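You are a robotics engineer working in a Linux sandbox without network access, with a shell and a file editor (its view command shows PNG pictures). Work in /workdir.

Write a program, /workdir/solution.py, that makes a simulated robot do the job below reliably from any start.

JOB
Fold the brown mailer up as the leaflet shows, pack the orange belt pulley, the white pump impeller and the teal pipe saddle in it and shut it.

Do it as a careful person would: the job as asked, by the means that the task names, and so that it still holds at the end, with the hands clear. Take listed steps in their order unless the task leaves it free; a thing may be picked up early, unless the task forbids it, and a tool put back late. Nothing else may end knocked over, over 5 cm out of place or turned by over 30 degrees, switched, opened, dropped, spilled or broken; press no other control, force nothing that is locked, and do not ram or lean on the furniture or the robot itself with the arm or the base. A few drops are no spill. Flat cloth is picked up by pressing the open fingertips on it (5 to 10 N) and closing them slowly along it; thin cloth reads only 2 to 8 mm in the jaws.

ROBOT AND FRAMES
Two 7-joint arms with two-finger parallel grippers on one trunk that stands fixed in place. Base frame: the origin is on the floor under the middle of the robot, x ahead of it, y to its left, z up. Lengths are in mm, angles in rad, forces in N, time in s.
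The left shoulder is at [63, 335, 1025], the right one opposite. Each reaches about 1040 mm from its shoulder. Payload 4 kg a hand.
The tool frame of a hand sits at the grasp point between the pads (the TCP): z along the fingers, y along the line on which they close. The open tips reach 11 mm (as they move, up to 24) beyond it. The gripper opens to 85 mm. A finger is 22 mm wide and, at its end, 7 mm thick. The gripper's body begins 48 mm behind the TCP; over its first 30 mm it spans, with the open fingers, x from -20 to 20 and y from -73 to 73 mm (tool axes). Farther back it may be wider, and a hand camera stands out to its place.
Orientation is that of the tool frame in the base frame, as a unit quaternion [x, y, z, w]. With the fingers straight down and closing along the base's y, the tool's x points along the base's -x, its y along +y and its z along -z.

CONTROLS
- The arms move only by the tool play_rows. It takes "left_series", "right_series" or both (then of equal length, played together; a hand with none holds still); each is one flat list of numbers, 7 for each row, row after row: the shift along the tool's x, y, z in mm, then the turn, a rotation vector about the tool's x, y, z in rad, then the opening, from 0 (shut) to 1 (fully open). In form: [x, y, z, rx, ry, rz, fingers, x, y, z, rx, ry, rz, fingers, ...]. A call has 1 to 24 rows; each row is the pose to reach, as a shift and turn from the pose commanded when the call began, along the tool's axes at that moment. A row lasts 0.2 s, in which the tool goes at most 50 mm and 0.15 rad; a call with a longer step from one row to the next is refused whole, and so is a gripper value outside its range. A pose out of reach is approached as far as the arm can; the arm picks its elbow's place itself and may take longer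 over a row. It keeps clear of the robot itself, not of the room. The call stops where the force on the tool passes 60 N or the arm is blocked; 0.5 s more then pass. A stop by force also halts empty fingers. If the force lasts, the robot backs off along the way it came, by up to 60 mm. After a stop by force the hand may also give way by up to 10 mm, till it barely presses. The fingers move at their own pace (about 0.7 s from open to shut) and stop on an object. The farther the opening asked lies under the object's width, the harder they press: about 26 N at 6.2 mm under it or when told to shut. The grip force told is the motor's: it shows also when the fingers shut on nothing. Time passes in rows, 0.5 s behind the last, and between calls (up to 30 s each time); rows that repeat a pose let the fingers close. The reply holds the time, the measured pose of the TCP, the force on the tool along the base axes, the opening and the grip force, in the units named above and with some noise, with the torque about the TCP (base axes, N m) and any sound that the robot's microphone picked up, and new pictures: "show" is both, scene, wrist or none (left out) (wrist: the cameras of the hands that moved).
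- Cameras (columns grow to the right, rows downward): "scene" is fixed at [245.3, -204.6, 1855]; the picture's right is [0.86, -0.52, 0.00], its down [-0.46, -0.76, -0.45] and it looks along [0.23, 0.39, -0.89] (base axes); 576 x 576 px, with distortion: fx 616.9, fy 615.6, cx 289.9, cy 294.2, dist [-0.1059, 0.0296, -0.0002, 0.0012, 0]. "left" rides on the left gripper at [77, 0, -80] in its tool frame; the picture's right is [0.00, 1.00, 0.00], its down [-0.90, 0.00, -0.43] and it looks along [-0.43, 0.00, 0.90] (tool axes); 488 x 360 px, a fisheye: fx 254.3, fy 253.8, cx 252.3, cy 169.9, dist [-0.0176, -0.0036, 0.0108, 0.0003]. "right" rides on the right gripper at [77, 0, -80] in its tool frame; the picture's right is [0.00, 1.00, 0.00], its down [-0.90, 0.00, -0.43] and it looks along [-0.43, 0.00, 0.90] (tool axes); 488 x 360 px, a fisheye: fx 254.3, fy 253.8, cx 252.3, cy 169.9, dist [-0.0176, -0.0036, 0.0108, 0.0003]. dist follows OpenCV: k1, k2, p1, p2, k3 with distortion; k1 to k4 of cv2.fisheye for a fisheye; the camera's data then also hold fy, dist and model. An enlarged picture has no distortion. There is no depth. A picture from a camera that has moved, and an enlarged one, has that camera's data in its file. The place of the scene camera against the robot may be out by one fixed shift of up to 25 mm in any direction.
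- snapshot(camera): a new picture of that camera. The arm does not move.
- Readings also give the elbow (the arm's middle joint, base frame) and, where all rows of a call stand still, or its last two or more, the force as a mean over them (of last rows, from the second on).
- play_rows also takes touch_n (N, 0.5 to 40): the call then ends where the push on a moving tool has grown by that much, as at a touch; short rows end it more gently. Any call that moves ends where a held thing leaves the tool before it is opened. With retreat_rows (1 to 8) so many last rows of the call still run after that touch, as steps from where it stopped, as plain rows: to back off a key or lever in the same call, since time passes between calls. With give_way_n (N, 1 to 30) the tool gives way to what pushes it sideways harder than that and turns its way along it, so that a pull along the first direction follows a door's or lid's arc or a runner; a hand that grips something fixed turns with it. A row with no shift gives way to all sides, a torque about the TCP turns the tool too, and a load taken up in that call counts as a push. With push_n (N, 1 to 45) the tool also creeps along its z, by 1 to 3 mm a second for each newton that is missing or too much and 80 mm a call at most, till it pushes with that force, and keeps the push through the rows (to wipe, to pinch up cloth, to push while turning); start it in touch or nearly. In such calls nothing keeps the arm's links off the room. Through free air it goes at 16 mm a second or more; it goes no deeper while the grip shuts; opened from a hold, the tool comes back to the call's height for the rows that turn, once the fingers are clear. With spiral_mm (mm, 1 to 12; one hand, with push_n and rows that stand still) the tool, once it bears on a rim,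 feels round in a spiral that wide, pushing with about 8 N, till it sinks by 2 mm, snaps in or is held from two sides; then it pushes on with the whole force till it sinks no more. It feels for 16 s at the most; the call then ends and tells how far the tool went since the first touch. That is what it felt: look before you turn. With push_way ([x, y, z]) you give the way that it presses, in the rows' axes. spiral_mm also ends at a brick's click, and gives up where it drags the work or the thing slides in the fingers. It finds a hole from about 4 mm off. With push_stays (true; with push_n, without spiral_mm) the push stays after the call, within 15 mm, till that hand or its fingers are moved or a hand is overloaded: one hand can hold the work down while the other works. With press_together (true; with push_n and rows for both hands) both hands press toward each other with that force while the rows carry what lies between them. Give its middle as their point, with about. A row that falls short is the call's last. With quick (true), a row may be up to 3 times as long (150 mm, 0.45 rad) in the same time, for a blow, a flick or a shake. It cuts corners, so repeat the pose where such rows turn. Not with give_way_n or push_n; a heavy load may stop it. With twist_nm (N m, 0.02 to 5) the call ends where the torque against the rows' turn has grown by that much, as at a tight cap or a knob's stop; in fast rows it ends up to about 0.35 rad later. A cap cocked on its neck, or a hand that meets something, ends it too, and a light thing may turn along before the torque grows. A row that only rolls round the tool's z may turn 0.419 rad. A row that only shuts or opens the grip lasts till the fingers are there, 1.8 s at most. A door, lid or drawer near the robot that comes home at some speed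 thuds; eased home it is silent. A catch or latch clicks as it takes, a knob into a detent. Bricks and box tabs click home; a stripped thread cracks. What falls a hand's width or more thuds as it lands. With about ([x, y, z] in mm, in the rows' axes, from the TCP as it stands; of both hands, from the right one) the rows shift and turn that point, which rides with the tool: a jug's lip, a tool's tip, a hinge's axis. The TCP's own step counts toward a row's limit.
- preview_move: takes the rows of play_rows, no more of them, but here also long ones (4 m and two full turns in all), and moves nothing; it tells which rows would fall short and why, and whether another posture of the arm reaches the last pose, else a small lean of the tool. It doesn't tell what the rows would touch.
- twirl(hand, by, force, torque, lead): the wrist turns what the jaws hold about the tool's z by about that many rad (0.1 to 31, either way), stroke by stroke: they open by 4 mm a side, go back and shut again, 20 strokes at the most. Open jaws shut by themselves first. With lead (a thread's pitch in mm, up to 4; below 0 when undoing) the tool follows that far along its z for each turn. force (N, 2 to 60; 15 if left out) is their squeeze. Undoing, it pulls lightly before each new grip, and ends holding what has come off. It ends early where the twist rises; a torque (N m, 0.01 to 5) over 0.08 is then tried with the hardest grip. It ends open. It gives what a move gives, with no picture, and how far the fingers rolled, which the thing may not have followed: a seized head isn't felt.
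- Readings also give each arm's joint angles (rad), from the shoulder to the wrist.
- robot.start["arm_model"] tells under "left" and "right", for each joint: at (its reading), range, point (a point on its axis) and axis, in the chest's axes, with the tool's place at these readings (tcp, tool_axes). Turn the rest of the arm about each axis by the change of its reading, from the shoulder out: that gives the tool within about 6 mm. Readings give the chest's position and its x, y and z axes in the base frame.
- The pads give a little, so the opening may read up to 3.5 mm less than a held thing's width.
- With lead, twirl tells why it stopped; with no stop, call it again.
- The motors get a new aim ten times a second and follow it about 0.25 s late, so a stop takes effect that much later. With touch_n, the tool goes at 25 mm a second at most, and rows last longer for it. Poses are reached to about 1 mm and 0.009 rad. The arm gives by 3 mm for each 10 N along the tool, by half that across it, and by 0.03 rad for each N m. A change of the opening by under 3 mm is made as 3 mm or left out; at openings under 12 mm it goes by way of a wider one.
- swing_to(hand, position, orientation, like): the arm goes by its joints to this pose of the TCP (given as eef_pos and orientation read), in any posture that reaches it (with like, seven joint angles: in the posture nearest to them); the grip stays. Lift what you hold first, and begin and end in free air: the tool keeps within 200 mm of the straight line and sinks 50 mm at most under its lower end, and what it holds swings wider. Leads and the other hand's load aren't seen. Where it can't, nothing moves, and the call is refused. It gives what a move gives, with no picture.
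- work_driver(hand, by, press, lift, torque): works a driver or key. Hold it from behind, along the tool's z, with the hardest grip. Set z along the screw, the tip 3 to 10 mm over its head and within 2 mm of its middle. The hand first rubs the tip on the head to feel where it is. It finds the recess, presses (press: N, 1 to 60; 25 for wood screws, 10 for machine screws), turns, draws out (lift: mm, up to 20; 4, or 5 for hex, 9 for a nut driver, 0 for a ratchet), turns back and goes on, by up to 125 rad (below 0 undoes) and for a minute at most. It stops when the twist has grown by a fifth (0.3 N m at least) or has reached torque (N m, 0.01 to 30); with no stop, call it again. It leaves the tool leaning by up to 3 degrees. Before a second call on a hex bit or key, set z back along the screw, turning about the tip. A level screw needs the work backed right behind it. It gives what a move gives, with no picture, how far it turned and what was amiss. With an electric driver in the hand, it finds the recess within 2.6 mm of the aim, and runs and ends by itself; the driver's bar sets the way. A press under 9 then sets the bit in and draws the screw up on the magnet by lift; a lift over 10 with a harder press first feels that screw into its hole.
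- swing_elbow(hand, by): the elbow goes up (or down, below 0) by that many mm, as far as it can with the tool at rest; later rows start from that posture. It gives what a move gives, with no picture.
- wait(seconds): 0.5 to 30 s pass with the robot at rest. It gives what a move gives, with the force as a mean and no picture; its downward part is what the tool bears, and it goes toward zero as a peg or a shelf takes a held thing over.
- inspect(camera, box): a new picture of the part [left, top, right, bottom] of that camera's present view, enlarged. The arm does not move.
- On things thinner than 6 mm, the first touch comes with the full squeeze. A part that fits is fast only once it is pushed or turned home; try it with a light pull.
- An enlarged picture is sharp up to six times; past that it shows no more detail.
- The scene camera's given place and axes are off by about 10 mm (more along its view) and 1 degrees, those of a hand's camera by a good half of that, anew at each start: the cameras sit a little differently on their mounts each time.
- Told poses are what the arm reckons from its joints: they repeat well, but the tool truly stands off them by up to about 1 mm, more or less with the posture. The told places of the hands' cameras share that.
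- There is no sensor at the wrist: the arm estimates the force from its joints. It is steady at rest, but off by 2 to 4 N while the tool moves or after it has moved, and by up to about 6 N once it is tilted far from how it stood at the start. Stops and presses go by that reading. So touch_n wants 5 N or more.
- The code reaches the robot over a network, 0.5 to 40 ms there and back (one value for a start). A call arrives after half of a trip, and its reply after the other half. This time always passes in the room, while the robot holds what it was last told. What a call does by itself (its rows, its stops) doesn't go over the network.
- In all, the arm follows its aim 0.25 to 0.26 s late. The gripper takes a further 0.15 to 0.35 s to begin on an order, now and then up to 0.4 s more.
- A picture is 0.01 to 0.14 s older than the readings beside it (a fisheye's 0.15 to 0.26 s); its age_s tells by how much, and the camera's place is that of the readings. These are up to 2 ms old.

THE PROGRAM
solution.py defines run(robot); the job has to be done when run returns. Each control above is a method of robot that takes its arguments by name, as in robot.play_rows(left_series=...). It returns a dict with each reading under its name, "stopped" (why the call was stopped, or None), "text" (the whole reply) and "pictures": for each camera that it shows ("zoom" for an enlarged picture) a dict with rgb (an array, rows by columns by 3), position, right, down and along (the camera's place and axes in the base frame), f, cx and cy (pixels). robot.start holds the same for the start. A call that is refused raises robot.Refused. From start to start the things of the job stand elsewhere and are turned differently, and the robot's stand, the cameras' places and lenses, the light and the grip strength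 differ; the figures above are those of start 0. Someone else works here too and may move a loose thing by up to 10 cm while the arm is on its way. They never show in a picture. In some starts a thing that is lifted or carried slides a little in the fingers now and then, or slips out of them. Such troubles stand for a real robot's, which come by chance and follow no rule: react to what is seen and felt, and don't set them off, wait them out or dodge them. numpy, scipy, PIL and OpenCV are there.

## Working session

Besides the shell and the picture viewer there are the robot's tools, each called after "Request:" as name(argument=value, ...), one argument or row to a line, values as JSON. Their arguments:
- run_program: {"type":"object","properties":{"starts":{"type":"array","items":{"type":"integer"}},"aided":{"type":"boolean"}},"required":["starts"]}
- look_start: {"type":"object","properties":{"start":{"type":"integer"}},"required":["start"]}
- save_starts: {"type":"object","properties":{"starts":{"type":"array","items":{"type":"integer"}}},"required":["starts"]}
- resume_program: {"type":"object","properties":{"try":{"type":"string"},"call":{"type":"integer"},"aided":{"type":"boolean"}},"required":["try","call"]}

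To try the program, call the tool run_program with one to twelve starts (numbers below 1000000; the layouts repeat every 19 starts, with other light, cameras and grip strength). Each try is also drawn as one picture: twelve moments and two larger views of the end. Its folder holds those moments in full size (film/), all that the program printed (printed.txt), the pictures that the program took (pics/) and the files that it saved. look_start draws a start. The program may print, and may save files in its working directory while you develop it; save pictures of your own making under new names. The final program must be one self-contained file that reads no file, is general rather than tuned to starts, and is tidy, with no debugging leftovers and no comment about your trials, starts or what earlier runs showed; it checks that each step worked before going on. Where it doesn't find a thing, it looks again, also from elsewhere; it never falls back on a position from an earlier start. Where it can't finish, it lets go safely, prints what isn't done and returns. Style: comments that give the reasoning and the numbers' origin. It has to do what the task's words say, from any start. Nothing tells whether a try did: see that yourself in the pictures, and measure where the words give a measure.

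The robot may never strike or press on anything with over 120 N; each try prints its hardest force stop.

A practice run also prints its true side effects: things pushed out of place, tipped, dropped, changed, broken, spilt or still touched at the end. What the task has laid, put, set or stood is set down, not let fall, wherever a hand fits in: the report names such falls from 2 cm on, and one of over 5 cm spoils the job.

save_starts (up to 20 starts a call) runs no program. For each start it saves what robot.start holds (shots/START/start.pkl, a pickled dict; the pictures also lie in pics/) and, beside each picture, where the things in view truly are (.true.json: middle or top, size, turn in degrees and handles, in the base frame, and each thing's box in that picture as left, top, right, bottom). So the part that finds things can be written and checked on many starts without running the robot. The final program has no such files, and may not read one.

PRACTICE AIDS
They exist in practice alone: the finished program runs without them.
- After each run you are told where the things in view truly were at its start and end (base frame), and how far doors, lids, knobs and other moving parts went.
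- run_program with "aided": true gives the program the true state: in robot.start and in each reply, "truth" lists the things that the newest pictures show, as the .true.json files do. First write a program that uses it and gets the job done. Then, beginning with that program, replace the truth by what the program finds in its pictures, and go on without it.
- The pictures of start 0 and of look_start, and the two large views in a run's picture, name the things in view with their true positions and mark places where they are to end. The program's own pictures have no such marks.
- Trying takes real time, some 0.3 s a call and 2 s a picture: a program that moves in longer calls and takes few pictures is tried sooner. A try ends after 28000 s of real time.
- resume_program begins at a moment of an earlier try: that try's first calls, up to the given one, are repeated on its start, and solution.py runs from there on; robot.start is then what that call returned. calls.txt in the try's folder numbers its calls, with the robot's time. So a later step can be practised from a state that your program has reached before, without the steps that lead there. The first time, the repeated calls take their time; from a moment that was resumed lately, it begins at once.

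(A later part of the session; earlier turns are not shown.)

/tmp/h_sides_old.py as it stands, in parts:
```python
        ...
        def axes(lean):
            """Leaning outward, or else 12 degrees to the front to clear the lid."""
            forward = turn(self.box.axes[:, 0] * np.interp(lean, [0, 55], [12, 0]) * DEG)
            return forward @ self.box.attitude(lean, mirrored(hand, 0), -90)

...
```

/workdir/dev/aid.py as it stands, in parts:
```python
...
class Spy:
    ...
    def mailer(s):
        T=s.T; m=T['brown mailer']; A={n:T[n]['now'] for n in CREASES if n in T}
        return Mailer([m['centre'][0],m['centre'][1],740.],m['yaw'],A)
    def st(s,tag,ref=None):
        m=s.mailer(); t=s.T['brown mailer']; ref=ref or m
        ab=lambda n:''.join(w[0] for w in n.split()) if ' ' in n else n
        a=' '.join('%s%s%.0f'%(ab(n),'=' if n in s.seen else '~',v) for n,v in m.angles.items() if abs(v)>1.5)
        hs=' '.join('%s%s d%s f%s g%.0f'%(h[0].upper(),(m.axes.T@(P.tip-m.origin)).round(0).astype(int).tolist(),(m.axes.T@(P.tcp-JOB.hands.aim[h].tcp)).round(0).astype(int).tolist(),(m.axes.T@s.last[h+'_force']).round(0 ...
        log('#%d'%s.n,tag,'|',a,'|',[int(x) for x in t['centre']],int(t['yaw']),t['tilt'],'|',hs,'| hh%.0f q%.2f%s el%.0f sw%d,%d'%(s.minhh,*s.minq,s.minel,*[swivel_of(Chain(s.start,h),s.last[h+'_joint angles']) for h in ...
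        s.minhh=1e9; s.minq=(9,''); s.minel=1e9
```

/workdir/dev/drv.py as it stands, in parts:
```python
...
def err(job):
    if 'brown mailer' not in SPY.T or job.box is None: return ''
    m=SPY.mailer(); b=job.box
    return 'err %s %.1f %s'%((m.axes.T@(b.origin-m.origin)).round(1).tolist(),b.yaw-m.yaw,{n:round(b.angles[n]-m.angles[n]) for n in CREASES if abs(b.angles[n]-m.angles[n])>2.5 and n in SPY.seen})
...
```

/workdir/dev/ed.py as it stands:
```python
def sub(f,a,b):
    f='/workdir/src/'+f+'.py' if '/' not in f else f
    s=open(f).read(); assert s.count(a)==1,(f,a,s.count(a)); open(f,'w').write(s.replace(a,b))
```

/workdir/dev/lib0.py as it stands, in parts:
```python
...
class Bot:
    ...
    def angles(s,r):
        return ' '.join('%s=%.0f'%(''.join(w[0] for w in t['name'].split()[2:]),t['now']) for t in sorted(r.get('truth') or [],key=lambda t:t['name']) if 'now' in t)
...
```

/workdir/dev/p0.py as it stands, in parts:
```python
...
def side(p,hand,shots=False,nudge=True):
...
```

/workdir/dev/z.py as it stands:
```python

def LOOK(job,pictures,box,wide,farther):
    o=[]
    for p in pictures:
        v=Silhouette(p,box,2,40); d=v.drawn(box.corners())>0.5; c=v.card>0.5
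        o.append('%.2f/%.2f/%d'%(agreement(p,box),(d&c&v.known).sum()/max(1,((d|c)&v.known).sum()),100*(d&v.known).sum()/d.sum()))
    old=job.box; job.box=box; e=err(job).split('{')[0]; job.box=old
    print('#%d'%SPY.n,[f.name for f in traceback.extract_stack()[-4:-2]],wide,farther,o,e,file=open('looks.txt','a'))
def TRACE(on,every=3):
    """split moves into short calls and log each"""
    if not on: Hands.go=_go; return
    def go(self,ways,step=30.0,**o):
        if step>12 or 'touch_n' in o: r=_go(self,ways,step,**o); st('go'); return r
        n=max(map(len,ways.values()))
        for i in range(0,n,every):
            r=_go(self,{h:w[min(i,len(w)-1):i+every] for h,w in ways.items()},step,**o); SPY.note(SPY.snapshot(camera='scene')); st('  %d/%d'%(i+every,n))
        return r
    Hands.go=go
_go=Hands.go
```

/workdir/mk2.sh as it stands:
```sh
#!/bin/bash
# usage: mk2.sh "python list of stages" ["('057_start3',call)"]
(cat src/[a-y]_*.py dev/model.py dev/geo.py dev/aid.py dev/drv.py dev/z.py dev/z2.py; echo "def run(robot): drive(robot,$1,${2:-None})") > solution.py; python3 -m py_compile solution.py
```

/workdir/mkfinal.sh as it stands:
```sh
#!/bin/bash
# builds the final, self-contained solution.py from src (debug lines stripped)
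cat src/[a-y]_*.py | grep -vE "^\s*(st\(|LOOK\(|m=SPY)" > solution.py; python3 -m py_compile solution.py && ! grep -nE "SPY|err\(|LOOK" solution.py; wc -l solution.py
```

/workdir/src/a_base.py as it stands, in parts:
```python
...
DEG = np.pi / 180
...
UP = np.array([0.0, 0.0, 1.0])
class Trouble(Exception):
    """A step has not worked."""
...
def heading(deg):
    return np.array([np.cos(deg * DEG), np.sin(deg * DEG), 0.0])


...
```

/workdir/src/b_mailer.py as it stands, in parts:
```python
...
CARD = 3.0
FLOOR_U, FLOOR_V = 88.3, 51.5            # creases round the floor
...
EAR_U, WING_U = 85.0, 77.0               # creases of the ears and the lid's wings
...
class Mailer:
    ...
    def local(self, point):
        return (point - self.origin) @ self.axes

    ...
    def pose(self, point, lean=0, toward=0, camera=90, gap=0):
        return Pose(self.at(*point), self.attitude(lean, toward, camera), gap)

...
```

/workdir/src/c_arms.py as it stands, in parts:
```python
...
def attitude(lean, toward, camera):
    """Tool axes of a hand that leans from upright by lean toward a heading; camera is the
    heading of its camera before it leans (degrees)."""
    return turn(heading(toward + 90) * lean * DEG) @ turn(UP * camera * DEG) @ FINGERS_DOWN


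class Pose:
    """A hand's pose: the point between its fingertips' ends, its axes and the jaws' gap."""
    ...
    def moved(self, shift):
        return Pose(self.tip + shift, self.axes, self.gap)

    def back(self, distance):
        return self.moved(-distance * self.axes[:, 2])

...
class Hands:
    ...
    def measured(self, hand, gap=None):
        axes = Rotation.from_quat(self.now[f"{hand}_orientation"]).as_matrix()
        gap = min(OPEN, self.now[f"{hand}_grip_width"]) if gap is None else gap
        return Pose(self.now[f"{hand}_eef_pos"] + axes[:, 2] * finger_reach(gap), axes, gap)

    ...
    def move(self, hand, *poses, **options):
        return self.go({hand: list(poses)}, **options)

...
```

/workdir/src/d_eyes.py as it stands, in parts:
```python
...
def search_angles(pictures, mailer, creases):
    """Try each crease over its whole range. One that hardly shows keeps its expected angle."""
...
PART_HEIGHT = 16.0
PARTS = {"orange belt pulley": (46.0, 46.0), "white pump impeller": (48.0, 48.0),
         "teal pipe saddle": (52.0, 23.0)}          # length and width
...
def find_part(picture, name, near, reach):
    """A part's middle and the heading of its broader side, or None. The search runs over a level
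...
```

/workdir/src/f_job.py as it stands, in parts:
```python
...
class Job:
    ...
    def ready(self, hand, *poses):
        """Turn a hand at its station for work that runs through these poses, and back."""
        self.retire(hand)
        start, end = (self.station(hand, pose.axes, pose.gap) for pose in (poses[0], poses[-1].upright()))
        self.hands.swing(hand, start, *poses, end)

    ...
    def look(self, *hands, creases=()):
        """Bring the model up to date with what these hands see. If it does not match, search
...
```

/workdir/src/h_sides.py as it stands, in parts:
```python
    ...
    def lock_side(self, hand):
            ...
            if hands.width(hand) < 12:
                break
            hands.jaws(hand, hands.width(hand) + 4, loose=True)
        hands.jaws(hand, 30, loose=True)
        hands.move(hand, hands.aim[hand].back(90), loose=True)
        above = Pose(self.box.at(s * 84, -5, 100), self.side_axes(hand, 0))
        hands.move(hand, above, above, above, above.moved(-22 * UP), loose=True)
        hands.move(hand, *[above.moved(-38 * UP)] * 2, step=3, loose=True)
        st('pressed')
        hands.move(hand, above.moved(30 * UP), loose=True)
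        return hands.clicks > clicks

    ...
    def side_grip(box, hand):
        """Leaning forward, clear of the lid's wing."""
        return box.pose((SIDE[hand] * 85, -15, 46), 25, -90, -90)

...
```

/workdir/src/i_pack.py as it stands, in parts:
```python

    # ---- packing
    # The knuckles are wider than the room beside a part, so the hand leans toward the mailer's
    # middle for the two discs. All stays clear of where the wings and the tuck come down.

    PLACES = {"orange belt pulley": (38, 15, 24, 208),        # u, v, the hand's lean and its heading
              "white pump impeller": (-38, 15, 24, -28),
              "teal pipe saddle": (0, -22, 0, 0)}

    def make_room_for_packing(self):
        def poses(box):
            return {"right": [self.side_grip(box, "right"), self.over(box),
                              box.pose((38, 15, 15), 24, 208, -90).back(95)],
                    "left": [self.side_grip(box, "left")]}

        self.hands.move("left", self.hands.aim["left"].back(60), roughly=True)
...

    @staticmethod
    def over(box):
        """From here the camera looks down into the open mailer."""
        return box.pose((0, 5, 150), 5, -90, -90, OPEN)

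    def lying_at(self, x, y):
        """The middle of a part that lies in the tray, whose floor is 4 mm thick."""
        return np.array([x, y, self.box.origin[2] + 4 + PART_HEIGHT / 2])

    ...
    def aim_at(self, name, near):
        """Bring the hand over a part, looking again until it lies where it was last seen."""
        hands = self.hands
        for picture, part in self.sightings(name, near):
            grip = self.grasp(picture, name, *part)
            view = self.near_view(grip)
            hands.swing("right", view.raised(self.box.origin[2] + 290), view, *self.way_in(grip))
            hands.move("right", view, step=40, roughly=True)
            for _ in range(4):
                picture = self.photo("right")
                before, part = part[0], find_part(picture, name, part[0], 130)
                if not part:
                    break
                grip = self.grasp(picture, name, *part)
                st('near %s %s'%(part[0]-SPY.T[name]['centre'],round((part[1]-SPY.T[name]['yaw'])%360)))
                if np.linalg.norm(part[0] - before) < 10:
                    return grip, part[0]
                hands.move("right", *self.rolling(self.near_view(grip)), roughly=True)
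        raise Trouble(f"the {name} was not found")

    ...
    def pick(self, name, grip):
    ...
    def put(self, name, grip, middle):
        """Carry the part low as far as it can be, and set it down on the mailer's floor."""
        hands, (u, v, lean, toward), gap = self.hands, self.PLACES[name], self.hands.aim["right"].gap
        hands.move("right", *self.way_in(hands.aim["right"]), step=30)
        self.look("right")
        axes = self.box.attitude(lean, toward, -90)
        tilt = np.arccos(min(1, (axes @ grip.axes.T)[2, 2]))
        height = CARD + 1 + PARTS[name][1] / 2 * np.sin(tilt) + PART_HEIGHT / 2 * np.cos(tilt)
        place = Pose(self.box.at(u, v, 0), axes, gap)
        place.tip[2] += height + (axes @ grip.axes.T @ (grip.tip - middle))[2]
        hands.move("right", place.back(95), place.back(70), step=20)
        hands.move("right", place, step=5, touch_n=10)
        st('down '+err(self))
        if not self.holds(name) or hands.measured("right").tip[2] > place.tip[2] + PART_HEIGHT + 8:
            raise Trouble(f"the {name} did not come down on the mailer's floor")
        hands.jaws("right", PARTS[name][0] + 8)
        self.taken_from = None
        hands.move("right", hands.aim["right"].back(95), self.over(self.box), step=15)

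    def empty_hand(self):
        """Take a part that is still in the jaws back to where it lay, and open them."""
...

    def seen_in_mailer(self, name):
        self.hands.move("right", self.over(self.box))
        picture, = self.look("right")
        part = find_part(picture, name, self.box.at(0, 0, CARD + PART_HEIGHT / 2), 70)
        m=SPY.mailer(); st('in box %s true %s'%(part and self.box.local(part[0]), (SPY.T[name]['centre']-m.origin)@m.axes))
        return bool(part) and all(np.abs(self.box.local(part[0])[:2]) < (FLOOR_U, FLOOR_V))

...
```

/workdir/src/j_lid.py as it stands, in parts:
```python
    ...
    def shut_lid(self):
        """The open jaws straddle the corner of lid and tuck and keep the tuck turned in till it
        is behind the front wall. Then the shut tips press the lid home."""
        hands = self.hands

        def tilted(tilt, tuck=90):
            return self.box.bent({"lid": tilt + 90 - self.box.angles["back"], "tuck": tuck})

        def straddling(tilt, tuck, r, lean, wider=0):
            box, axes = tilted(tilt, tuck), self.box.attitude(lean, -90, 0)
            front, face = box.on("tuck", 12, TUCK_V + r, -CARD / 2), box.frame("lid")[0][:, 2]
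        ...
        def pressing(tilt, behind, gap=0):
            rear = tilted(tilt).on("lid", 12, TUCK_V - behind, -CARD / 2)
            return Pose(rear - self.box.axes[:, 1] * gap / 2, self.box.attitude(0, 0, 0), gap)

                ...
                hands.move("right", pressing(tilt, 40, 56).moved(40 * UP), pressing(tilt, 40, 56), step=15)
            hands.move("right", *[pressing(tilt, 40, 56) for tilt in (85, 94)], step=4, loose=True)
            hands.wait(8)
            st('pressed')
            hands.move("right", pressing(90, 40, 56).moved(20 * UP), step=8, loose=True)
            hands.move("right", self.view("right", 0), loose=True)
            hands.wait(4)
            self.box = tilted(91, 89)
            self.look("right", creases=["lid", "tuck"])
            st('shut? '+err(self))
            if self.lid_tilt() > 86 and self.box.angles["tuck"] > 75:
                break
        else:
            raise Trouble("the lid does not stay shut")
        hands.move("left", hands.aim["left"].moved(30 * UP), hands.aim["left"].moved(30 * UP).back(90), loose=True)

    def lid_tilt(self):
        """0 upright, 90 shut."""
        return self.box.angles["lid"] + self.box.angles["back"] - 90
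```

```bash
cd /workdir && ./mkfinal.sh && md5sum solution.py solution_097.py && grep -h "in box" runs/07[89]*/log.txt runs/09[3-6]*/log.txt | sed -E 's/.*(in box .*true \[[^]]*\]).*/\1/' | head -60; cat dev/ed.py; cat dev/aid.py | head -70
```

```text
1646 solution.py
c35b57ab583bb64e898c481c9caa4260  solution.py
c35b57ab583bb64e898c481c9caa4260  solution_097.py
in box [41.7 16.1] true [41. 17. 11.]
in box [-42.3  16.7] true [-43.  21.  11.]
in box [ -0.9 -23.8] true [ -1. -22.  11.]
in box [42.3 16.4] true [41. 17. 11.]
in box [-42.4  17.1] true [-42.  21.  11.]
in box [ -0.8 -23.8] true [ -1. -23.  11.]
in box [40.4 16.5] true [41. 17. 11.]
in box [-41.4  15.5] true [-43.  19.  11.]
in box [ -0.4 -26. ] true [ -0. -24.  11.]
in box [41.9 16.5] true [41. 16. 11.]
in box [-37.3  10.6] true [-37.  14.  11.]
in box [  0.1 -18.1] true [  1. -18.  11.]
in box [41.7 16.8] true [42. 17. 11.]
in box [-40.8  16.7] true [-42.  21.  11.]
in box [  0.6 -18.5] true [ -0. -17.  11.]
in box [42.5 13.7] true [41. 15. 11.]
in box [-40.7  13.8] true [-42.  18.  11.]
in box [ -1. -17.] true [ -1. -16.  11.]
in box [41.1 12.8] true [41. 12. 11.]
in box [-40.7  13.3] true [-41.  17.  11.]
in box [  1.8 -26.8] true [  1. -27.  11.]
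in box [41.  15.9] true [40. 17. 11.]
in box [-40.7  13.1] true [-41.  16.  11.]
in box [ -2.5 -17. ] true [ -2. -15.  11.]
in box [39.6 15.9] true [39. 16. 11.]
in box [-39.9  13.9] true [-40.  17.  11.]
in box [ -1.1 -28.2] true [ -1. -27.  11.]
in box [42.5 14.5] true [42.3 14.3 11. ]
in box [-43.2  15.7] true [-42.6  20.7  11. ]
in box [ -1.  -26.8] true [ -0.4 -25.   11. ]
in box [38.  17.5] true [38. 17. 11.]
in box [-44.1  14.8] true [-43.  18.  11.]
in box [  0.5 -28.2] true [ -1. -28.  11.]
in box [41.8 12.7] true [42. 14. 11.]
in box [-39.9  13.3] true [-41.  18.  11.]
in box [  0.3 -28.3] true [ -0. -28.  11.]
in box [39.4 17.8 11. ] true [40. 18. 11.]
in box [-37.8  12.   11. ] true [-38.  16.  11.]
in box [  1.  -27.8  11. ] true [  1. -27.  11.]
in box [39.2 18.4 11. ] true [38. 19. 11.]
in box [-42.2  15.4  11. ] true [-43.  19.  11.]
in box [ -1.8 -14.   11. ] true [ -2. -13.  11.]
def sub(f,a,b):
    f='/workdir/src/'+f+'.py' if '/' not in f else f
    s=open(f).read(); assert s.count(a)==1,(f,a,s.count(a)); open(f,'w').write(s.replace(a,b))

# ---- dev: truth and logging
import pickle
np.set_printoptions(precision=1, suppress=True, linewidth=200)
LOG=open('log.txt','w'); JL=open('joints.txt','w')
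def log(*a): print(*a,file=LOG,flush=True)
def short_name(n):
    n=n.replace('brown mailer ','')
    return {'front wall':'front','back wall':'back','tuck flap':'tuck'}.get(n,n.replace('lid wing','wing').replace('outer wall','outer').replace('wall top','top').replace('inner wall','inner'))
class Spy:
    def __init__(s,robot,n0=0):
        s.r=robot; s.Refused=robot.Refused; s.start=dict(robot.start); s.T={}; s.seen=set(); s.n=n0; s.last=robot.start; s.minhh=1e9; s.minq=(9,''); s.minel=1e9
        if 'arm_model' not in s.start: s.start.update(MODEL)
        s.note(s.start)
    def note(s,r):
        if r.get('truth'): s.seen=set()
        for t in r.get('truth') or []: s.T[short_name(t['name'])]=t; s.seen.add(short_name(t['name']))
        if 'left_eef_pos' in r:
            s.last=r; P=[]
            for h in SIDE:
                ax=Rotation.from_quat(r[h+'_orientation']).as_matrix(); g=min(85,r[h+'_grip_width'])
                P.append(Pose(r[h+'_eef_pos']+ax[:,2]*finger_reach(g),ax,g))
                q=np.array(r[h+'_joint angles']); lim=np.array(MODEL['arm_model'][h]['range'])
                mg=np.minimum(q-lim[:,0],lim[:,1]-q); s.minq=min(s.minq,(mg.min(),h[0]+str(mg.argmin()+1))); s.minel=min(s.minel,r[h+'_elbow'][2])
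            print(s.n,[f.name for f in traceback.extract_stack() if f.name in dir(Job)][-2:],*[' '.join('%5.2f'%x for x in r[h+'_joint angles'])+' el%d |'%r[h+'_elbow'][2] for h in ('left','right')],file=JL,flush=True)
            s.P=P; s.minhh=min(s.minhh,hh_dist(*P))
            ex=[x for x in r['text'].split('\n') if not x.startswith(('clock','left_','right_','chest','left joints','right joints')) and 'as much as was asked' not in x]
            if ex: log('   #%d'%s.n,' '.join(ex)[:230])
        return r
    def __getattr__(s,name):
        def f(**k):
            s.n+=1
            return s.note(getattr(s.r,name)(**k))
        return f
    def mailer(s):
        T=s.T; m=T['brown mailer']; A={n:T[n]['now'] for n in CREASES if n in T}
        return Mailer([m['centre'][0],m['centre'][1],740.],m['yaw'],A)
    def st(s,tag,ref=None):
        m=s.mailer(); t=s.T['brown mailer']; ref=ref or m
        ab=lambda n:''.join(w[0] for w in n.split()) if ' ' in n else n
        a=' '.join('%s%s%.0f'%(ab(n),'=' if n in s.seen else '~',v) for n,v in m.angles.items() if abs(v)>1.5)
        hs=' '.join('%s%s d%s f%s g%.0f'%(h[0].upper(),(m.axes.T@(P.tip-m.origin)).round(0).astype(int).tolist(),(m.axes.T@(P.tcp-JOB.hands.aim[h].tcp)).round(0).astype(int).tolist(),(m.axes.T@s.last[h+'_force']).round(0).astype(int).tolist(),s.last[h+'_grip_width']) for h,P in zip(SIDE,s.P)).replace(', ',',')
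        log('#%d'%s.n,tag,'|',a,'|',[int(x) for x in t['centre']],int(t['yaw']),t['tilt'],'|',hs,'| hh%.0f q%.2f%s el%.0f sw%d,%d'%(s.minhh,*s.minq,s.minel,*[swivel_of(Chain(s.start,h),s.last[h+'_joint angles']) for h in SIDE]))
        s.minhh=1e9; s.minq=(9,''); s.minel=1e9
```

```bash
cd /workdir && cp -r src src_bak097 && python3 - <<'EOF'
exec(open('/workdir/dev/ed.py').read())
sub('i_pack','''    # ---- packing
    # The knuckles are wider than the room beside a part, so the hand leans toward the mailer's
    # middle for the two discs. All stays clear of where the wings and the tuck come down.

    PLACES = {"orange belt pulley": (38, 15, 24, 208),        # u, v, the hand's lean and its heading
              "white pump impeller": (-38, 15, 24, -28),
              "teal pipe saddle": (0, -22, 0, 0)}
''','''    # ---- packing
    # The wings come down along the sides and the tuck along the front, so the parts have to keep
    # within FREE_U and FREE_V of the floor's middle there.

    PLACES = {"orange belt pulley": (38, 15), "white pump impeller": (-38, 15), "teal pipe saddle": (0, -22)}
    FREE_U, FREE_V = WING_U - 4, FLOOR_V - 7.5
''')
sub('i_pack','''            return {"right": [self.side_grip(box, "right"), self.over(box),
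                              box.pose((38, 15, 15), 24, 208, -90).back(95)],
                    "left": [self.side_grip(box, "left")]}
''','''            return {"right": [self.side_grip(box, "right"), self.over(box), self.inside(box, 38, 15).back(110)],
                    "left": [self.side_grip(box, "left")]}
''')
sub('i_pack','''    def lying_at(self, x, y):''','''    @staticmethod
    def inside(box, u, v, gap=0):
        """A pose on the mailer's floor. The hand is wider than the room beside a part, so it leans
        away from the side walls and the lid."""
        lean = -0.56 * u, -0.75 * max(v, 0)
        return box.pose((u, v, 0), np.hypot(*lean), np.arctan2(*lean[::-1]) / DEG, -90, gap)

    def lying_at(self, x, y):''')
sub('i_pack','''        hands, (u, v, lean, toward), gap = self.hands, self.PLACES[name], self.hands.aim["right"].gap
''','''        hands = self.hands
''')
sub('i_pack','''        axes = self.box.attitude(lean, toward, -90)
        tilt = np.arccos(min(1, (axes @ grip.axes.T)[2, 2]))
        height = CARD + 1 + PARTS[name][1] / 2 * np.sin(tilt) + PART_HEIGHT / 2 * np.cos(tilt)
        place = Pose(self.box.at(u, v, 0), axes, gap)
        place.tip[2] += height + (axes @ grip.axes.T @ (grip.tip - middle))[2]
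''','''        place = self.inside(self.box, *self.PLACES[name], hands.aim["right"].gap)
        turned = place.axes @ grip.axes.T
        tilt = np.arccos(min(1, turned[2, 2]))
        height = CARD + 1 + PARTS[name][1] / 2 * np.sin(tilt) + PART_HEIGHT / 2 * np.cos(tilt)
        place.tip[2] += height + (turned @ (grip.tip - middle))[2]
''')
s=open('src/i_pack.py').read()
s=s[:s.index('    def seen_in_mailer')]+'''    def contents(self, names):
        """Those of these parts that are seen in the mailer: for each its (u, v), and how far it
        reaches from there along u and v."""
        self.hands.move("right", self.over(self.box))
        picture, = self.look("right")
        seen = {}
        for name in names:
            part = find_part(picture, name, self.box.at(0, 0, CARD + PART_HEIGHT / 2), 70)
            m=SPY.mailer(); st('in box %s %s true %s tilt %s'%(name,part and self.box.local(part[0])[:2], (SPY.T[name]['centre']-m.origin)@m.axes,SPY.T[name].get('tilt')))
            if part and all(np.abs(self.box.local(part[0])[:2]) < (FLOOR_U, FLOOR_V)):
                (length, width), side = PARTS[name], np.abs(heading(part[1] - self.box.yaw)[:2])
                seen[name] = self.box.local(part[0])[:2], np.minimum(length * side[::-1] + width * side, length) / 2
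        return seen

    def tidy(self, packed, seen):
        """A part that has slipped into the mailer may lie in the way of a flap or of the next part."""
        for _ in range(5):
            for name, (at, reach) in seen.items():
                way = np.maximum(self.PLACES[name], (-self.FREE_U, 3 - self.FREE_V) + reach) - at
                if (abs(at[0]) + reach[0] > self.FREE_U or reach[1] - at[1] > self.FREE_V
                        or len(packed) < len(PARTS) and np.linalg.norm(way) > 20):
                    self.draw_along(at, way)
                    seen = self.contents(packed)
                    break
            else:
                return

    def draw_along(self, at, way):
        """Draw a part along the mailer's floor with the shut tips on its top. It follows them by
        about three quarters."""
        hands, way = self.hands, way * min(1.25, 45 / np.linalg.norm(way))
        start = self.inside(self.box, *at + way / 2).moved(self.box.axes @ [*-way / 2, CARD + PART_HEIGHT])
        hands.move("right", start.back(95), start.moved(25 * UP), step=20)
        hands.move("right", start.moved(-8 * UP), step=3, touch_n=6)
        st('touched')
        start = hands.aim["right"].moved(-2 * UP)
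        hands.move("right", start, start.moved(self.box.axes @ [*way, 0]), step=4)
        st('drawn')
        hands.move("right", hands.aim["right"].back(95), step=15)

    def pack(self, name):
        """A part that is missed, or slips out of the fingers, is looked for again. It may have
        fallen into the mailer. One that was felt to land on its floor need not show there."""
        near, packed = self.lying_at(480, -190), list(PARTS)[:list(PARTS).index(name) + 1]
        for _ in range(6):
            grip, near = self.aim_at(name, near)
            try:
                self.pick(name, grip)
                self.put(name, grip, near)
                felt = True
            except Trouble as trouble:
                print(f"{name}: {trouble}")
                st('RETRY '+str(trouble))
                felt, near = False, self.lying_at(*self.hands.measured("right").tip[:2])
                self.empty_hand()
                self.ready("right", self.over(self.box))
            before, seen = self.box.origin, self.contents(packed)
            if name in seen or felt and np.linalg.norm(self.box.origin - before) < 10:
                self.tidy(packed, seen)
                return
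        raise Trouble(f"the {name} was lost again and again")
'''
open('src/i_pack.py','w').write(s)
sub('j_lid','''        is behind the front wall. Then the shut tips press the lid home."""''','''        is behind the front wall. Then both tips press the lid home. A lid that something props
        up holds them 10 mm higher than a shut one."""''')
sub('j_lid','''            st('pressed')
''','''            home = hands.measured("right").tip[2] < pressing(94, 40, 56).tip[2] + 6
            st('pressed %.1f'%(hands.measured("right").tip[2]-pressing(94, 40, 56).tip[2]))
''')
sub('j_lid','''            self.look("right", creases=["lid", "tuck"])
            st('shut? '+err(self))
            if self.lid_tilt() > 86 and self.box.angles["tuck"] > 75:''','''            pictures = self.look("right", creases=["lid", "tuck"])
            self.box = search_angles(pictures, self.box, ["lid"])
            st('shut? %.0f '%self.lid_tilt()+err(self))
            if home and self.lid_tilt() > 84 and self.box.angles["tuck"] > 75:''')
EOF
./mk2.sh "[DROP2(55,0),P1,P2,P3]+REST" "('098_start794618',215)"; grep -n "pressed" runs/10[0-3]*/log.txt runs/09[3-9]*/log.txt | sed -E 's/\|.*\|.*\| R/R/' | cut -c1-200
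```

```text
runs/102_start794618/log.txt:35:#382 pressed R[10,-29,77] d[-1,7,10] f[0,4,15] g58 L[-95,0,68] d[0,3,14] f[-3,-2,31] g0 | hh31 q0.39r6 el1273 sw-12,16
runs/103_start794618/log.txt:5:#249 pressed [56. -0. 11.] tilt 0 R[49,-1,22] d[0,0,2] f[2,1,6] g0 L[-496,-30,289] d[0,0,0] f[-1,1,0] g0 | hh295 q0.45r6 el1171 sw32,-24
runs/103_start794618/log.txt:11:#259 pressed [42. 13. 11.] tilt 0 R[40,13,21] d[0,0,1] f[-1,-1,4] g0 L[-496,-30,289] d[0,0,0] f[-2,1,-1] g0 | hh358 q0.56l6 el1225 sw32,-24
runs/103_start794618/log.txt:17:#269 pressed [11. 11. 11.] tilt 0 R[8,10,22] d[0,0,3] f[0,-1,6] g0 L[-496,-30,289] d[0,0,0] f[-2,2,1] g0 | hh318 q0.56l6 el1206 sw31,-24
runs/093_start834822/log.txt:25:#171 pressed R[82,-6,72] d[-1,1,10] f[2,-1,17] g0 L[-49,-52,40] d[-1,0,-1] f[-1,0,-1] g3 | hh71 q0.34l4 el1270 sw19,22
runs/096_start13/log.txt:25:#171 pressed R[82,-4,72] d[-2,1,11] f[2,-2,18] g0 L[-50,-52,40] d[-1,0,-1] f[3,0,5] g3 | hh73 q0.33l4 el1266 sw35,24
runs/096_start13/log.txt:36:#208 pressed R[85,-13,45] d[1,0,-1] f[-1,0,0] g10 L[-84,-5,72] d[0,0,10] f[1,-6,27] g0 | hh45 q0.24l7 el1293 sw33,-17
runs/096_start13/log.txt:70:#378 pressed R[13,-33,69] d[1,1,2] f[1,-1,5] g56 L[-94,-2,68] d[1,2,14] f[0,-3,27] g0 | hh34 q0.40r6 el1274 sw-12,17
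runs/096_start834822/log.txt:25:#171 pressed R[82,-8,72] d[-1,0,10] f[0,-3,17] g0 L[-48,-52,40] d[0,1,-1] f[1,0,-3] g3 | hh70 q0.38l4 el1270 sw19,24
runs/096_start834822/log.txt:35:#207 pressed R[84,-16,44] d[1,0,-1] f[0,2,2] g10 L[-83,-6,72] d[1,-1,10] f[1,-6,24] g0 | hh43 q0.26l7 el1288 sw22,-8
runs/096_start834822/log.txt:69:#377 pressed R[11,-36,68] d[1,1,2] f[-2,1,7] g56 L[-96,0,67] d[0,3,13] f[0,-2,28] g0 | hh35 q0.44r6 el1284 sw-11,16
runs/098_start794618/log.txt:26:#172 pressed R[81,-3,72] d[-1,0,11] f[4,-3,16] g0 L[-47,-52,41] d[0,0,1] f[-2,2,2] g3 | hh67 q0.39l4 el1267 sw20,25
runs/098_start794618/log.txt:36:#208 pressed R[85,-12,45] d[-1,1,0] f[-2,0,3] g10 L[-82,-5,72] d[1,1,10] f[0,-4,25] g0 | hh44 q0.24l7 el1288 sw22,-8
runs/098_start794618/log.txt:72:#379 pressed R[10,-35,69] d[0,1,2] f[-1,1,5] g57 L[-93,-1,68] d[1,3,14] f[-2,-5,33] g0 | hh32 q0.39r6 el1274 sw-13,16
```

Request:
resume_program(
  try="098_start794618",
  call=215,
  aided=true,
)

```text
start 794618: the program ran to its end; ended at 880 s after 182 calls; force stops 0; side effects: order pulley was dropped, not set down; orange belt pulley was let fall 7 cm into its place; picture: runs/104_start794618/film.png
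truly, at the start (base frame, mm): brown mailer middle [462.0, 342.0, 741.0], turned -117.0 degrees; orange belt pulley middle [661.0, -88.0, 752.0], turned 99.0 degrees; brown mailer inside top [466.0, 340.0, 743.0], turned -117.0 degrees; white pump impeller middle [592.0, -99.0, 752.0], turned 99.0 degrees; teal pipe saddle middle [524.0, -110.0, 752.0], turned 99.0 degrees; grey order tray middle [592.0, -99.0, 744.0], turned 99.0 degrees; brown mailer left back ear middle [586.0, 399.0, 741.0], turned to 0.0 degrees (shut 90.0, open 0.0); brown mailer left outer wall middle [518.0, 451.0, 741.0], turned to -0.0 degrees (shut 90.0, open 0.0); brown mailer left wall top middle [536.0, 484.0, 741.0], turned to -0.0 degrees (shut 90.0, open 0.0); brown mailer back wall middle [538.0, 302.0, 741.0], turned to -0.0 degrees (shut 90.0, open 0.0); brown mailer left inner wall middle [553.0, 516.0, 741.0], turned to -0.0 degrees (shut 90.0, open 0.0); brown mailer left front ear middle [437.0, 476.0, 741.0], turned to -0.0 degrees (shut 90.0, open 0.0); brown mailer left lid wing middle [659.0, 354.0, 741.0], turned to 0.0 degrees (shut 90.0, open 0.0); brown mailer front wall middle [386.0, 381.0, 741.0], turned to 0.0 degrees (shut 90.0, open 0.0); brown mailer lid middle [612.0, 264.0, 741.0], turned to -0.0 degrees (shut 90.0, open 0.0); brown mailer right back ear middle [487.0, 208.0, 741.0], turned to 0.0 degrees (shut 90.0, open 0.0)
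truly, at the end (base frame, mm): brown mailer middle [482.0, 119.0, 741.0], turned -91.0 degrees; orange belt pulley middle [497.0, 82.0, 751.0], turned 156.0 degrees; brown mailer inside top [486.0, 119.0, 743.0], turned -91.0 degrees; teal pipe saddle middle [469.0, 121.0, 751.0], turned -91.0 degrees; grey order tray middle [592.0, -99.0, 744.0], turned 99.0 degrees; brown mailer right wall top middle [481.0, 34.0, 809.0], turned to 91.0 degrees (shut 90.0, open 0.0); brown mailer left wall top middle [483.0, 204.0, 809.0], turned to 93.0 degrees (shut 90.0, open 0.0); brown mailer left outer wall middle [483.0, 207.0, 776.0], turned to 89.6 degrees (shut 90.0, open 0.0); brown mailer right outer wall middle [481.0, 30.0, 776.0], turned to 89.6 degrees (shut 90.0, open 0.0); brown mailer right lid wing middle [483.0, 41.0, 782.0], turned to 89.1 degrees (shut 90.0, open 0.0); brown mailer left lid wing middle [485.0, 196.0, 782.0], turned to 89.7 degrees (shut 90.0, open 0.0); brown mailer right front ear middle [452.0, 34.0, 774.0], turned to 89.4 degrees (shut 90.0, open 0.0); brown mailer right inner wall middle [481.0, 37.0, 776.0], turned to 88.4 degrees (shut 90.0, open 0.0); brown mailer left inner wall middle [483.0, 200.0, 776.0], turned to 86.4 degrees (shut 90.0, open 0.0); blue cloth middle [713.0, 715.0, 763.0], its own corners [[637.0, 739.0, 741.0], [644.0, 626.0, 747.0], [791.0, 749.0, 741.0], [698.0, 777.0, 758.0]], 21% lying open
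truly, parts that move: brown mailer left back ear turns from 90 (shut) to 0 (open) degrees: 0 at the start, 0 to 89.4 on the way, 89.4 at the end; brown mailer left outer wall turns from 90 (shut) to 0 (open) degrees: -0 at the start, -0 to 90.4 on the way, 89.6 at the end; brown mailer left wall top turns from 90 (shut) to 0 (open) degrees: -0 at the start, -0 to 94.9 on the way, 93 at the end; brown mailer back wall turns from 90 (shut) to 0 (open) degrees: -0 at the start, -0 to 91.1 on the way, 91.1 at the end; brown mailer left inner wall turns from 90 (shut) to 0 (open) degrees: -0 at the start, -0 to 86.5 on the way, 86.4 at the end; brown mailer left front ear turns from 90 (shut) to 0 (open) degrees: -0 at the start, -0 to -0 on the way, -0 at the end; brown mailer left lid wing turns from 90 (shut) to 0 (open) degrees: 0 at the start, 0 to 153.7 on the way, 89.7 at the end; brown mailer front wall turns from 90 (shut) to 0 (open) degrees: 0 at the start, 0 to 89.8 on the way, 89.3 at the end
orange belt pulley: left the tool (test)
```

```bash
cd /workdir && sed -E 's/\| [a-z].*\| \[/| [/' runs/104*/log.txt | cut -c1-230
```

```text
   #220 margin 0.11 ['g', 'pack', 'aim_at']
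#225 near [ 1.9  0.5 -0.3] 306 | [480, 120, 742] -90 0 | R[242,201,100] d[0,0,1] f[-3,0,2] g85 L[-496,-30,290] d[0,0,0] f[-1,1,0] g0 | hh607 q0.12r6 el1243 sw-1,-24
#228 gripped | [480, 120, 742] -90 0 | R[208,183,11] d[0,0,0] f[-2,-2,1] g46 L[-496,-30,290] d[0,0,0] f[-1,1,0] g0 | hh609 q0.56l6 el1222 sw0,-24
dropped orange belt pulley [56. -0. 11.] 0
#235 RETRY left the tool (test) | [480, 120, 742] -90 0 | R[57,0,89] d[2,0,-1] f[-2,-1,4] g36 L[-496,-30,289] d[0,0,0] f[-1,2,0] g0 | hh384 q0.56l6 el1241 sw3,-24
#243 in box orange belt pulley [58.2 -0.6] true [56. -0. 11.] tilt 0 | [480, 120, 742] -90 0 | R[0,6,150] d[0,1,0] f[-1,-2,2] g85 L[-496,-30,289] d[0,0,0] f[-1,0,0] g0 | hh380 q0.09r7 el1278 sw36,-24
#245 touched | [480, 120, 742] -90 0 | R[56,2,22] d[0,0,0] f[-1,0,2] g0 L[-496,-30,290] d[0,0,0] f[-1,0,0] g0 | hh302 q0.45r6 el1180 sw31,-24
#246 drawn | [480, 120, 741] -90 0 | R[31,21,22] d[0,0,2] f[0,-1,6] g0 L[-496,-30,290] d[0,0,0] f[-1,0,0] g0 | hh279 q0.39r6 el1147 sw32,-24
#250 in box orange belt pulley [37.3 15.2] true [37. 15. 11.] tilt 0 | [480, 120, 742] -90 0 | R[-2,6,149] d[0,0,-1] f[-1,0,2] g85 L[-496,-30,290] d[0,0,0] f[0,1,0] g0 | hh236 q0.13r6 el1134 sw36,-24
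#250 == pack orange belt pulley 28s err [-2.2, 1.5, -0.3] 0.0 {'lid': 3} | [480, 120, 742] -90 0 | R[-2,6,149] d[0,0,-1] f[-1,0,2] g85 L[-496,-30,290] d[0,0,0] f[0,1,0] g0 | hh1000000000 q9.00 el1000000000 sw36,-24
#260 near [ 3.5  1.3 -0.3] 126 | [480, 120, 742] -90 0 | R[254,91,100] d[1,0,0] f[-1,-1,1] g85 L[-496,-30,289] d[0,0,0] f[-1,1,1] g0 | hh356 q0.38r6 el1306 sw23,-24
#263 gripped | [480, 120, 742] -90 0 | R[218,116,12] d[1,0,1] f[-1,-1,2] g48 L[-496,-30,289] d[0,0,0] f[-1,1,0] g0 | hh601 q0.56l6 el1255 sw23,-24
#270 down err [-2.2, 2.0, -0.3] 0.1 {'lid': 3} | [480, 120, 742] -90 0 | R[-39,17,19] d[1,0,-1] f[-3,-1,1] g48 L[-496,-30,290] d[0,0,0] f[-1,0,0] g0 | hh380 q0.56l6 el1205 sw51,-24
#275 in box orange belt pulley [38.  15.2] true [37. 15. 11.] tilt 0 | [480, 120, 742] -90 0 | R[-2,7,149] d[1,0,0] f[0,-1,1] g85 L[-496,-30,290] d[0,0,0] f[-2,1,0] g0 | hh379 q0.56l6 el1204 sw44,-24
#275 in box white pump impeller [-40.7  15.3] true [-42.  19.  11.] tilt 0 | [480, 120, 742] -90 0 | R[-2,7,149] d[1,0,0] f[0,-1,1] g85 L[-496,-30,290] d[0,0,0] f[-2,1,0] g0 | hh1000000000 q9.00 el1000000000 sw44,-24
#275 == pack white pump impeller 20s err [-2.4, 1.5, -0.3] 0.1 {'lid': 3} | [480, 120, 742] -90 0 | R[-2,7,149] d[1,0,0] f[0,-1,1] g85 L[-496,-30,290] d[0,0,0] f[-2,1,0] g0 | hh1000000000 q9.00 el1000000000 sw44,-24
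#285 near [ 0.4 -1.5 -0.3] 270 | [480, 120, 742] -90 0 | R[234,10,100] d[0,1,0] f[-1,0,2] g85 L[-496,-30,289] d[0,0,0] f[-2,0,0] g0 | hh356 q0.34r6 el1295 sw24,-24
#288 gripped | [480, 120, 742] -90 0 | R[230,50,12] d[0,1,0] f[0,-2,1] g52 L[-496,-30,289] d[0,0,0] f[-1,0,-1] g0 | hh623 q0.56l6 el1286 sw25,-24
#295 down err [-2.1, 2.0, -0.3] 0.1 {'lid': 3} | [480, 120, 742] -90 0 | R[-3,-19,11] d[-1,1,0] f[-2,-2,-1] g52 L[-496,-30,289] d[0,0,0] f[-1,0,0] g0 | hh379 q0.56r6 el1167 sw57,-24
#300 in box orange belt pulley [37.3 15.2] true [37. 15. 11.] tilt 0 | [480, 120, 742] -90 0 | R[-3,8,150] d[0,1,0] f[2,0,0] g85 L[-496,-30,289] d[0,0,0] f[0,1,1] g0 | hh379 q0.56l6 el1162 sw56,-24
#300 in box white pump impeller [-40.4  14.9] true [-42.  19.  11.] tilt 0 | [480, 120, 742] -90 0 | R[-3,8,150] d[0,1,0] f[2,0,0] g85 L[-496,-30,289] d[0,0,0] f[0,1,1] g0 | hh1000000000 q9.00 el1000000000 sw56,-24
#300 in box teal pipe saddle [ -2.5 -14. ] true [ -3. -13.  11.] tilt 0 | [480, 120, 742] -90 0 | R[-3,8,150] d[0,1,0] f[2,0,0] g85 L[-496,-30,289] d[0,0,0] f[0,1,1] g0 | hh1000000000 q9.00 el1000000000 sw56,-24
#300 == pack teal pipe saddle 22s err [-2.0, 1.5, -0.3] 0.0 {'lid': 3} | [480, 120, 742] -90 0 | R[-3,8,150] d[0,1,0] f[2,0,0] g85 L[-496,-30,289] d[0,0,0] f[0,1,1] g0 | hh1000000000 q9.00 el1000000000 sw56,-24
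#301 == retire right 2s err [-2.0, 1.5, -0.3] 0.0 {'lid': 3} | [480, 120, 742] -90 0 | R[377,-10,289] d[-1,0,-1] f[0,0,2] g85 L[-496,-30,290] d[0,0,0] f[-2,0,1] g0 | hh733 q0.44r6 el1335 sw58,-24
#310 == take_side left 7s err [-0.3, 1.1, -0.3] -0.3 {} | [480, 118, 741] -90 0 | R[374,-9,289] d[-2,1,-1] f[-2,0,2] g85 L[-85,-12,45] d[0,1,0] f[1,1,2] g10 | hh358 q0.15l4 el1335 sw58,-1
#310 == back_to_bench 0s err [-0.3, 1.1, -0.3] -0.3 {} | [480, 118, 741] -90 0 | R[374,-9,289] d[-2,1,-1] f[-2,0,2] g85 L[-85,-12,45] d[0,1,0] f[1,1,2] g10 | hh1000000000 q9.00 el1000000000 sw58,-1
#316 peek err [-0.5, 0.5, -0.3] -0.5 {} | [480, 118, 741] -90 0 | R[158,11,220] d[1,0,0] f[-1,0,1] g0 L[-85,-12,45] d[0,1,0] f[1,0,-1] g10 | hh203 q0.18l4 el1333 sw28,-1
#327 kept err [-0.4, 0.4, -0.3] -0.3 {} | [480, 118, 742] -90 0 | R[158,9,219] d[1,0,0] f[0,0,2] g0 L[-85,-12,45] d[0,1,0] f[1,1,2] g10 | hh106 q0.18l4 el1023 sw21,-1
#327 == bend_tuck 38s err [-0.4, 0.4, -0.3] -0.3 {} | [480, 118, 742] -90 0 | R[158,9,219] d[1,0,0] f[0,0,2] g0 L[-85,-12,45] d[0,1,0] f[1,1,2] g10 | hh1000000000 q9.00 el1000000000 sw21,-1
#333 peek err [0.5, 0.4, -0.3] -0.2 {} | [480, 119, 742] -90 0 | R[158,10,220] d[0,0,0] f[-2,-1,2] g0 L[-84,-12,45] d[0,1,0] f[0,2,1] g10 | hh202 q0.18l4 el1372 sw27,-1
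#341 kept err [0.5, 0.3, -0.3] -0.1 {} | [480, 119, 742] -90 0 | R[158,10,220] d[0,0,0] f[-2,-1,1] g0 L[-84,-12,46] d[1,1,0] f[0,2,0] g10 | hh86 q0.18l4 el1110 sw26,-2
#341 == fold_wing right 25s err [0.5, 0.3, -0.3] -0.1 {} | [480, 119, 742] -90 0 | R[158,10,220] d[0,0,0] f[-2,-1,1] g0 L[-84,-12,46] d[1,1,0] f[0,2,0] g10 | hh1000000000 q9.00 el1000000000 sw26,-2
#350 == take_side right 17s err [-1.2, 0.6, -0.3] -0.2 {} | [480, 119, 742] -90 0 | R[85,-15,45] d[1,-1,0] f[1,-1,1] g10 L[-84,-12,46] d[0,1,0] f[-3,2,0] g10 | hh31 q0.18l4 el1213 sw33,-2
#353 == let_go left 5s err [-0.2, 0.6, -0.3] -0.2 {} | [480, 120, 742] -90 0 | R[86,-15,45] d[1,0,0] f[-1,1,3] g10 L[-378,-10,291] d[2,0,1] f[-1,1,0] g30 | hh31 q0.16l4 el1299 sw33,-35
#359 peek err [0.8, 0.9, -0.3] 0.3 {'tuck': -4} | [480, 120, 742] -90 0 | R[86,-15,45] d[1,0,0] f[-2,-1,2] g10 L[-158,12,219] d[0,1,0] f[-1,1,0] g0 | hh203 q0.45l6 el1299 sw33,24
#367 kept err [0.1, 0.4, -0.3] 0.3 {'tuck': -4} | [480, 119, 742] -90 0 | R[84,-15,45] d[1,0,0] f[0,0,2] g10 L[-158,11,219] d[-1,1,0] f[-2,2,-1] g0 | hh89 q0.52l6 el1165 sw33,24
#367 == fold_wing left 30s err [0.1, 0.4, -0.3] 0.3 {'tuck': -4} | [480, 119, 742] -90 0 | R[84,-15,45] d[1,0,0] f[0,0,2] g10 L[-158,11,219] d[-1,1,0] f[-2,2,-1] g0 | hh1000000000 q9.00 el1000000000 sw33,24
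#375 == press_left_wall 12s err [0.7, 1.4, -0.3] 1.3 {} | [480, 119, 742] -90 0 | R[84,-15,46] d[1,-1,0] f[-1,1,2] g10 L[-94,-1,68] d[0,0,14] f[-3,-7,30] g0 | hh115 q0.47l6 el1299 sw33,16
#378 == let_go right 5s err [0.7, 1.4, -0.3] 1.3 {'tuck': -4} | [480, 119, 741] -90 0 | R[381,-10,289] d[0,0,0] f[0,-1,1] g30 L[-94,0,68] d[0,1,14] f[-4,-6,30] g0 | hh114 q0.53r6 el1299 sw44,16
#389 pressed 1.8 | [482, 119, 741] -91 0 | R[12,-34,68] d[1,1,2] f[-2,1,7] g56 L[-94,-1,67] d[0,3,13] f[-2,-3,28] g0 | hh34 q0.39r6 el1272 sw-12,16
#394 shut? 91 err [-0.2, -1.9, -0.3] 0.4 {} | [482, 119, 741] -91 0 | R[157,8,220] d[0,0,0] f[-1,-1,1] g0 L[-94,-1,67] d[0,3,13] f[-2,-2,28] g0 | hh34 q0.61l4 el1305 sw1,16
#395 == shut_lid 34s err [-0.2, -1.9, -0.3] 0.4 {} | [482, 119, 741] -91 0 | R[157,8,219] d[0,0,0] f[-1,-1,1] g0 L[-122,-5,169] d[0,1,0] f[-1,1,-1] g0 | hh267 q0.73r4 el1405 sw1,13
#396 == retire left 1s err [-0.2, -1.9, -0.3] 0.4 {} | [482, 119, 741] -91 0 | R[157,8,219] d[0,0,0] f[-1,-2,0] g0 L[-380,-18,290] d[0,0,0] f[-1,1,0] g0 | hh510 q0.66l6 el1405 sw1,8
#397 == retire right 1s err [-0.2, -1.9, -0.3] 0.4 {} | [482, 119, 741] -91 0 | R[380,-5,290] d[1,0,1] f[-4,-2,1] g0 L[-380,-18,290] d[0,0,0] f[0,0,0] g0 | hh630 q0.66l6 el1421 sw-3,8
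```

```bash
cd /workdir && ./mk2.sh "[DROP2(-20,-25),P1,DROP2(-53,-24),P2,DROP2(50,-32),P3]+REST" "('098_start794618',215)"
```

```text
(no output)
```

Request:
resume_program(
  try="098_start794618",
  call=215,
  aided=true,
)

```text
start 794618: the program ran to its end; ended at 768 s after 157 calls; force stops 0; side effects: order rotor was dropped, not set down; order clamp was dropped, not set down; white pump impeller was let fall 7 cm into its place; teal pipe saddle was let fall 8 cm into its place; picture: runs/105_start794618/film.png
truly, at the start (base frame, mm): brown mailer middle [462.0, 342.0, 741.0], turned -117.0 degrees; orange belt pulley middle [661.0, -88.0, 752.0], turned 99.0 degrees; brown mailer inside top [466.0, 340.0, 743.0], turned -117.0 degrees; white pump impeller middle [592.0, -99.0, 752.0], turned 99.0 degrees; teal pipe saddle middle [524.0, -110.0, 752.0], turned 99.0 degrees; grey order tray middle [592.0, -99.0, 744.0], turned 99.0 degrees; brown mailer left back ear middle [586.0, 399.0, 741.0], turned to 0.0 degrees (shut 90.0, open 0.0); brown mailer left outer wall middle [518.0, 451.0, 741.0], turned to -0.0 degrees (shut 90.0, open 0.0); brown mailer left wall top middle [536.0, 484.0, 741.0], turned to -0.0 degrees (shut 90.0, open 0.0); brown mailer back wall middle [538.0, 302.0, 741.0], turned to -0.0 degrees (shut 90.0, open 0.0); brown mailer left inner wall middle [553.0, 516.0, 741.0], turned to -0.0 degrees (shut 90.0, open 0.0); brown mailer left front ear middle [437.0, 476.0, 741.0], turned to -0.0 degrees (shut 90.0, open 0.0); brown mailer left lid wing middle [659.0, 354.0, 741.0], turned to 0.0 degrees (shut 90.0, open 0.0); brown mailer front wall middle [386.0, 381.0, 741.0], turned to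 0.0 degrees (shut 90.0, open 0.0); brown mailer lid middle [612.0, 264.0, 741.0], turned to -0.0 degrees (shut 90.0, open 0.0); brown mailer right back ear middle [487.0, 208.0, 741.0], turned to 0.0 degrees (shut 90.0, open 0.0)
truly, at the end (base frame, mm): brown mailer middle [492.0, 115.0, 741.0], turned -90.0 degrees; orange belt pulley middle [509.0, 77.0, 751.0], turned 150.0 degrees; brown mailer inside top [496.0, 115.0, 743.0], turned -90.0 degrees; white pump impeller middle [511.0, 155.0, 751.0], turned -138.0 degrees; teal pipe saddle middle [453.0, 68.0, 751.0], turned -90.0 degrees; brown mailer right wall top middle [492.0, 30.0, 809.0], turned to 93.1 degrees (shut 90.0, open 0.0); brown mailer right inner wall middle [492.0, 34.0, 776.0], turned to 86.3 degrees (shut 90.0, open 0.0); brown mailer lid middle [556.0, 116.0, 858.0], turned to -13.7 degrees (shut 90.0, open 0.0); brown mailer right outer wall middle [492.0, 27.0, 776.0], turned to 89.6 degrees (shut 90.0, open 0.0); brown mailer right lid wing middle [557.0, 14.0, 857.0], turned to 0.1 degrees (shut 90.0, open 0.0); brown mailer right back ear middle [521.0, 30.0, 774.0], turned to 89.4 degrees (shut 90.0, open 0.0); brown mailer front wall middle [440.0, 115.0, 775.0], turned to 89.4 degrees (shut 90.0, open 0.0); brown mailer back wall middle [544.0, 116.0, 776.0], turned to 89.3 degrees (shut 90.0, open 0.0); brown mailer tuck flap middle [577.0, 116.0, 935.0], turned to -1.0 degrees (shut 90.0, open 0.0); brown mailer left wall top middle [491.0, 201.0, 809.0], turned to 94.8 degrees (shut 90.0, open 0.0); brown mailer left inner wall middle [491.0, 197.0, 776.0], turned to 84.6 degrees (shut 90.0, open 0.0)
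truly, parts that move: brown mailer left back ear turns from 90 (shut) to 0 (open) degrees: 0 at the start, 0 to 89.4 on the way, 89.4 at the end; brown mailer left outer wall turns from 90 (shut) to 0 (open) degrees: -0 at the start, -0 to 89.6 on the way, 89.6 at the end; brown mailer left wall top turns from 90 (shut) to 0 (open) degrees: -0 at the start, -0 to 94.9 on the way, 94.8 at the end; brown mailer back wall turns from 90 (shut) to 0 (open) degrees: -0 at the start, -0 to 89.3 on the way, 89.3 at the end; brown mailer left inner wall turns from 90 (shut) to 0 (open) degrees: -0 at the start, -0 to 84.6 on the way, 84.6 at the end; brown mailer left front ear turns from 90 (shut) to 0 (open) degrees: -0 at the start, -0 to 89.5 on the way, 89.5 at the end; brown mailer left lid wing turns from 90 (shut) to 0 (open) degrees: 0 at the start, 0 to 1.1 on the way, 1.1 at the end; brown mailer front wall turns from 90 (shut) to 0 (open) degrees: 0 at the start, 0 to 89.4 on the way, 89.4 at the end
orange belt pulley: left the tool (test)
white pump impeller: left the tool (test)
teal pipe saddle: left the tool (test)
```

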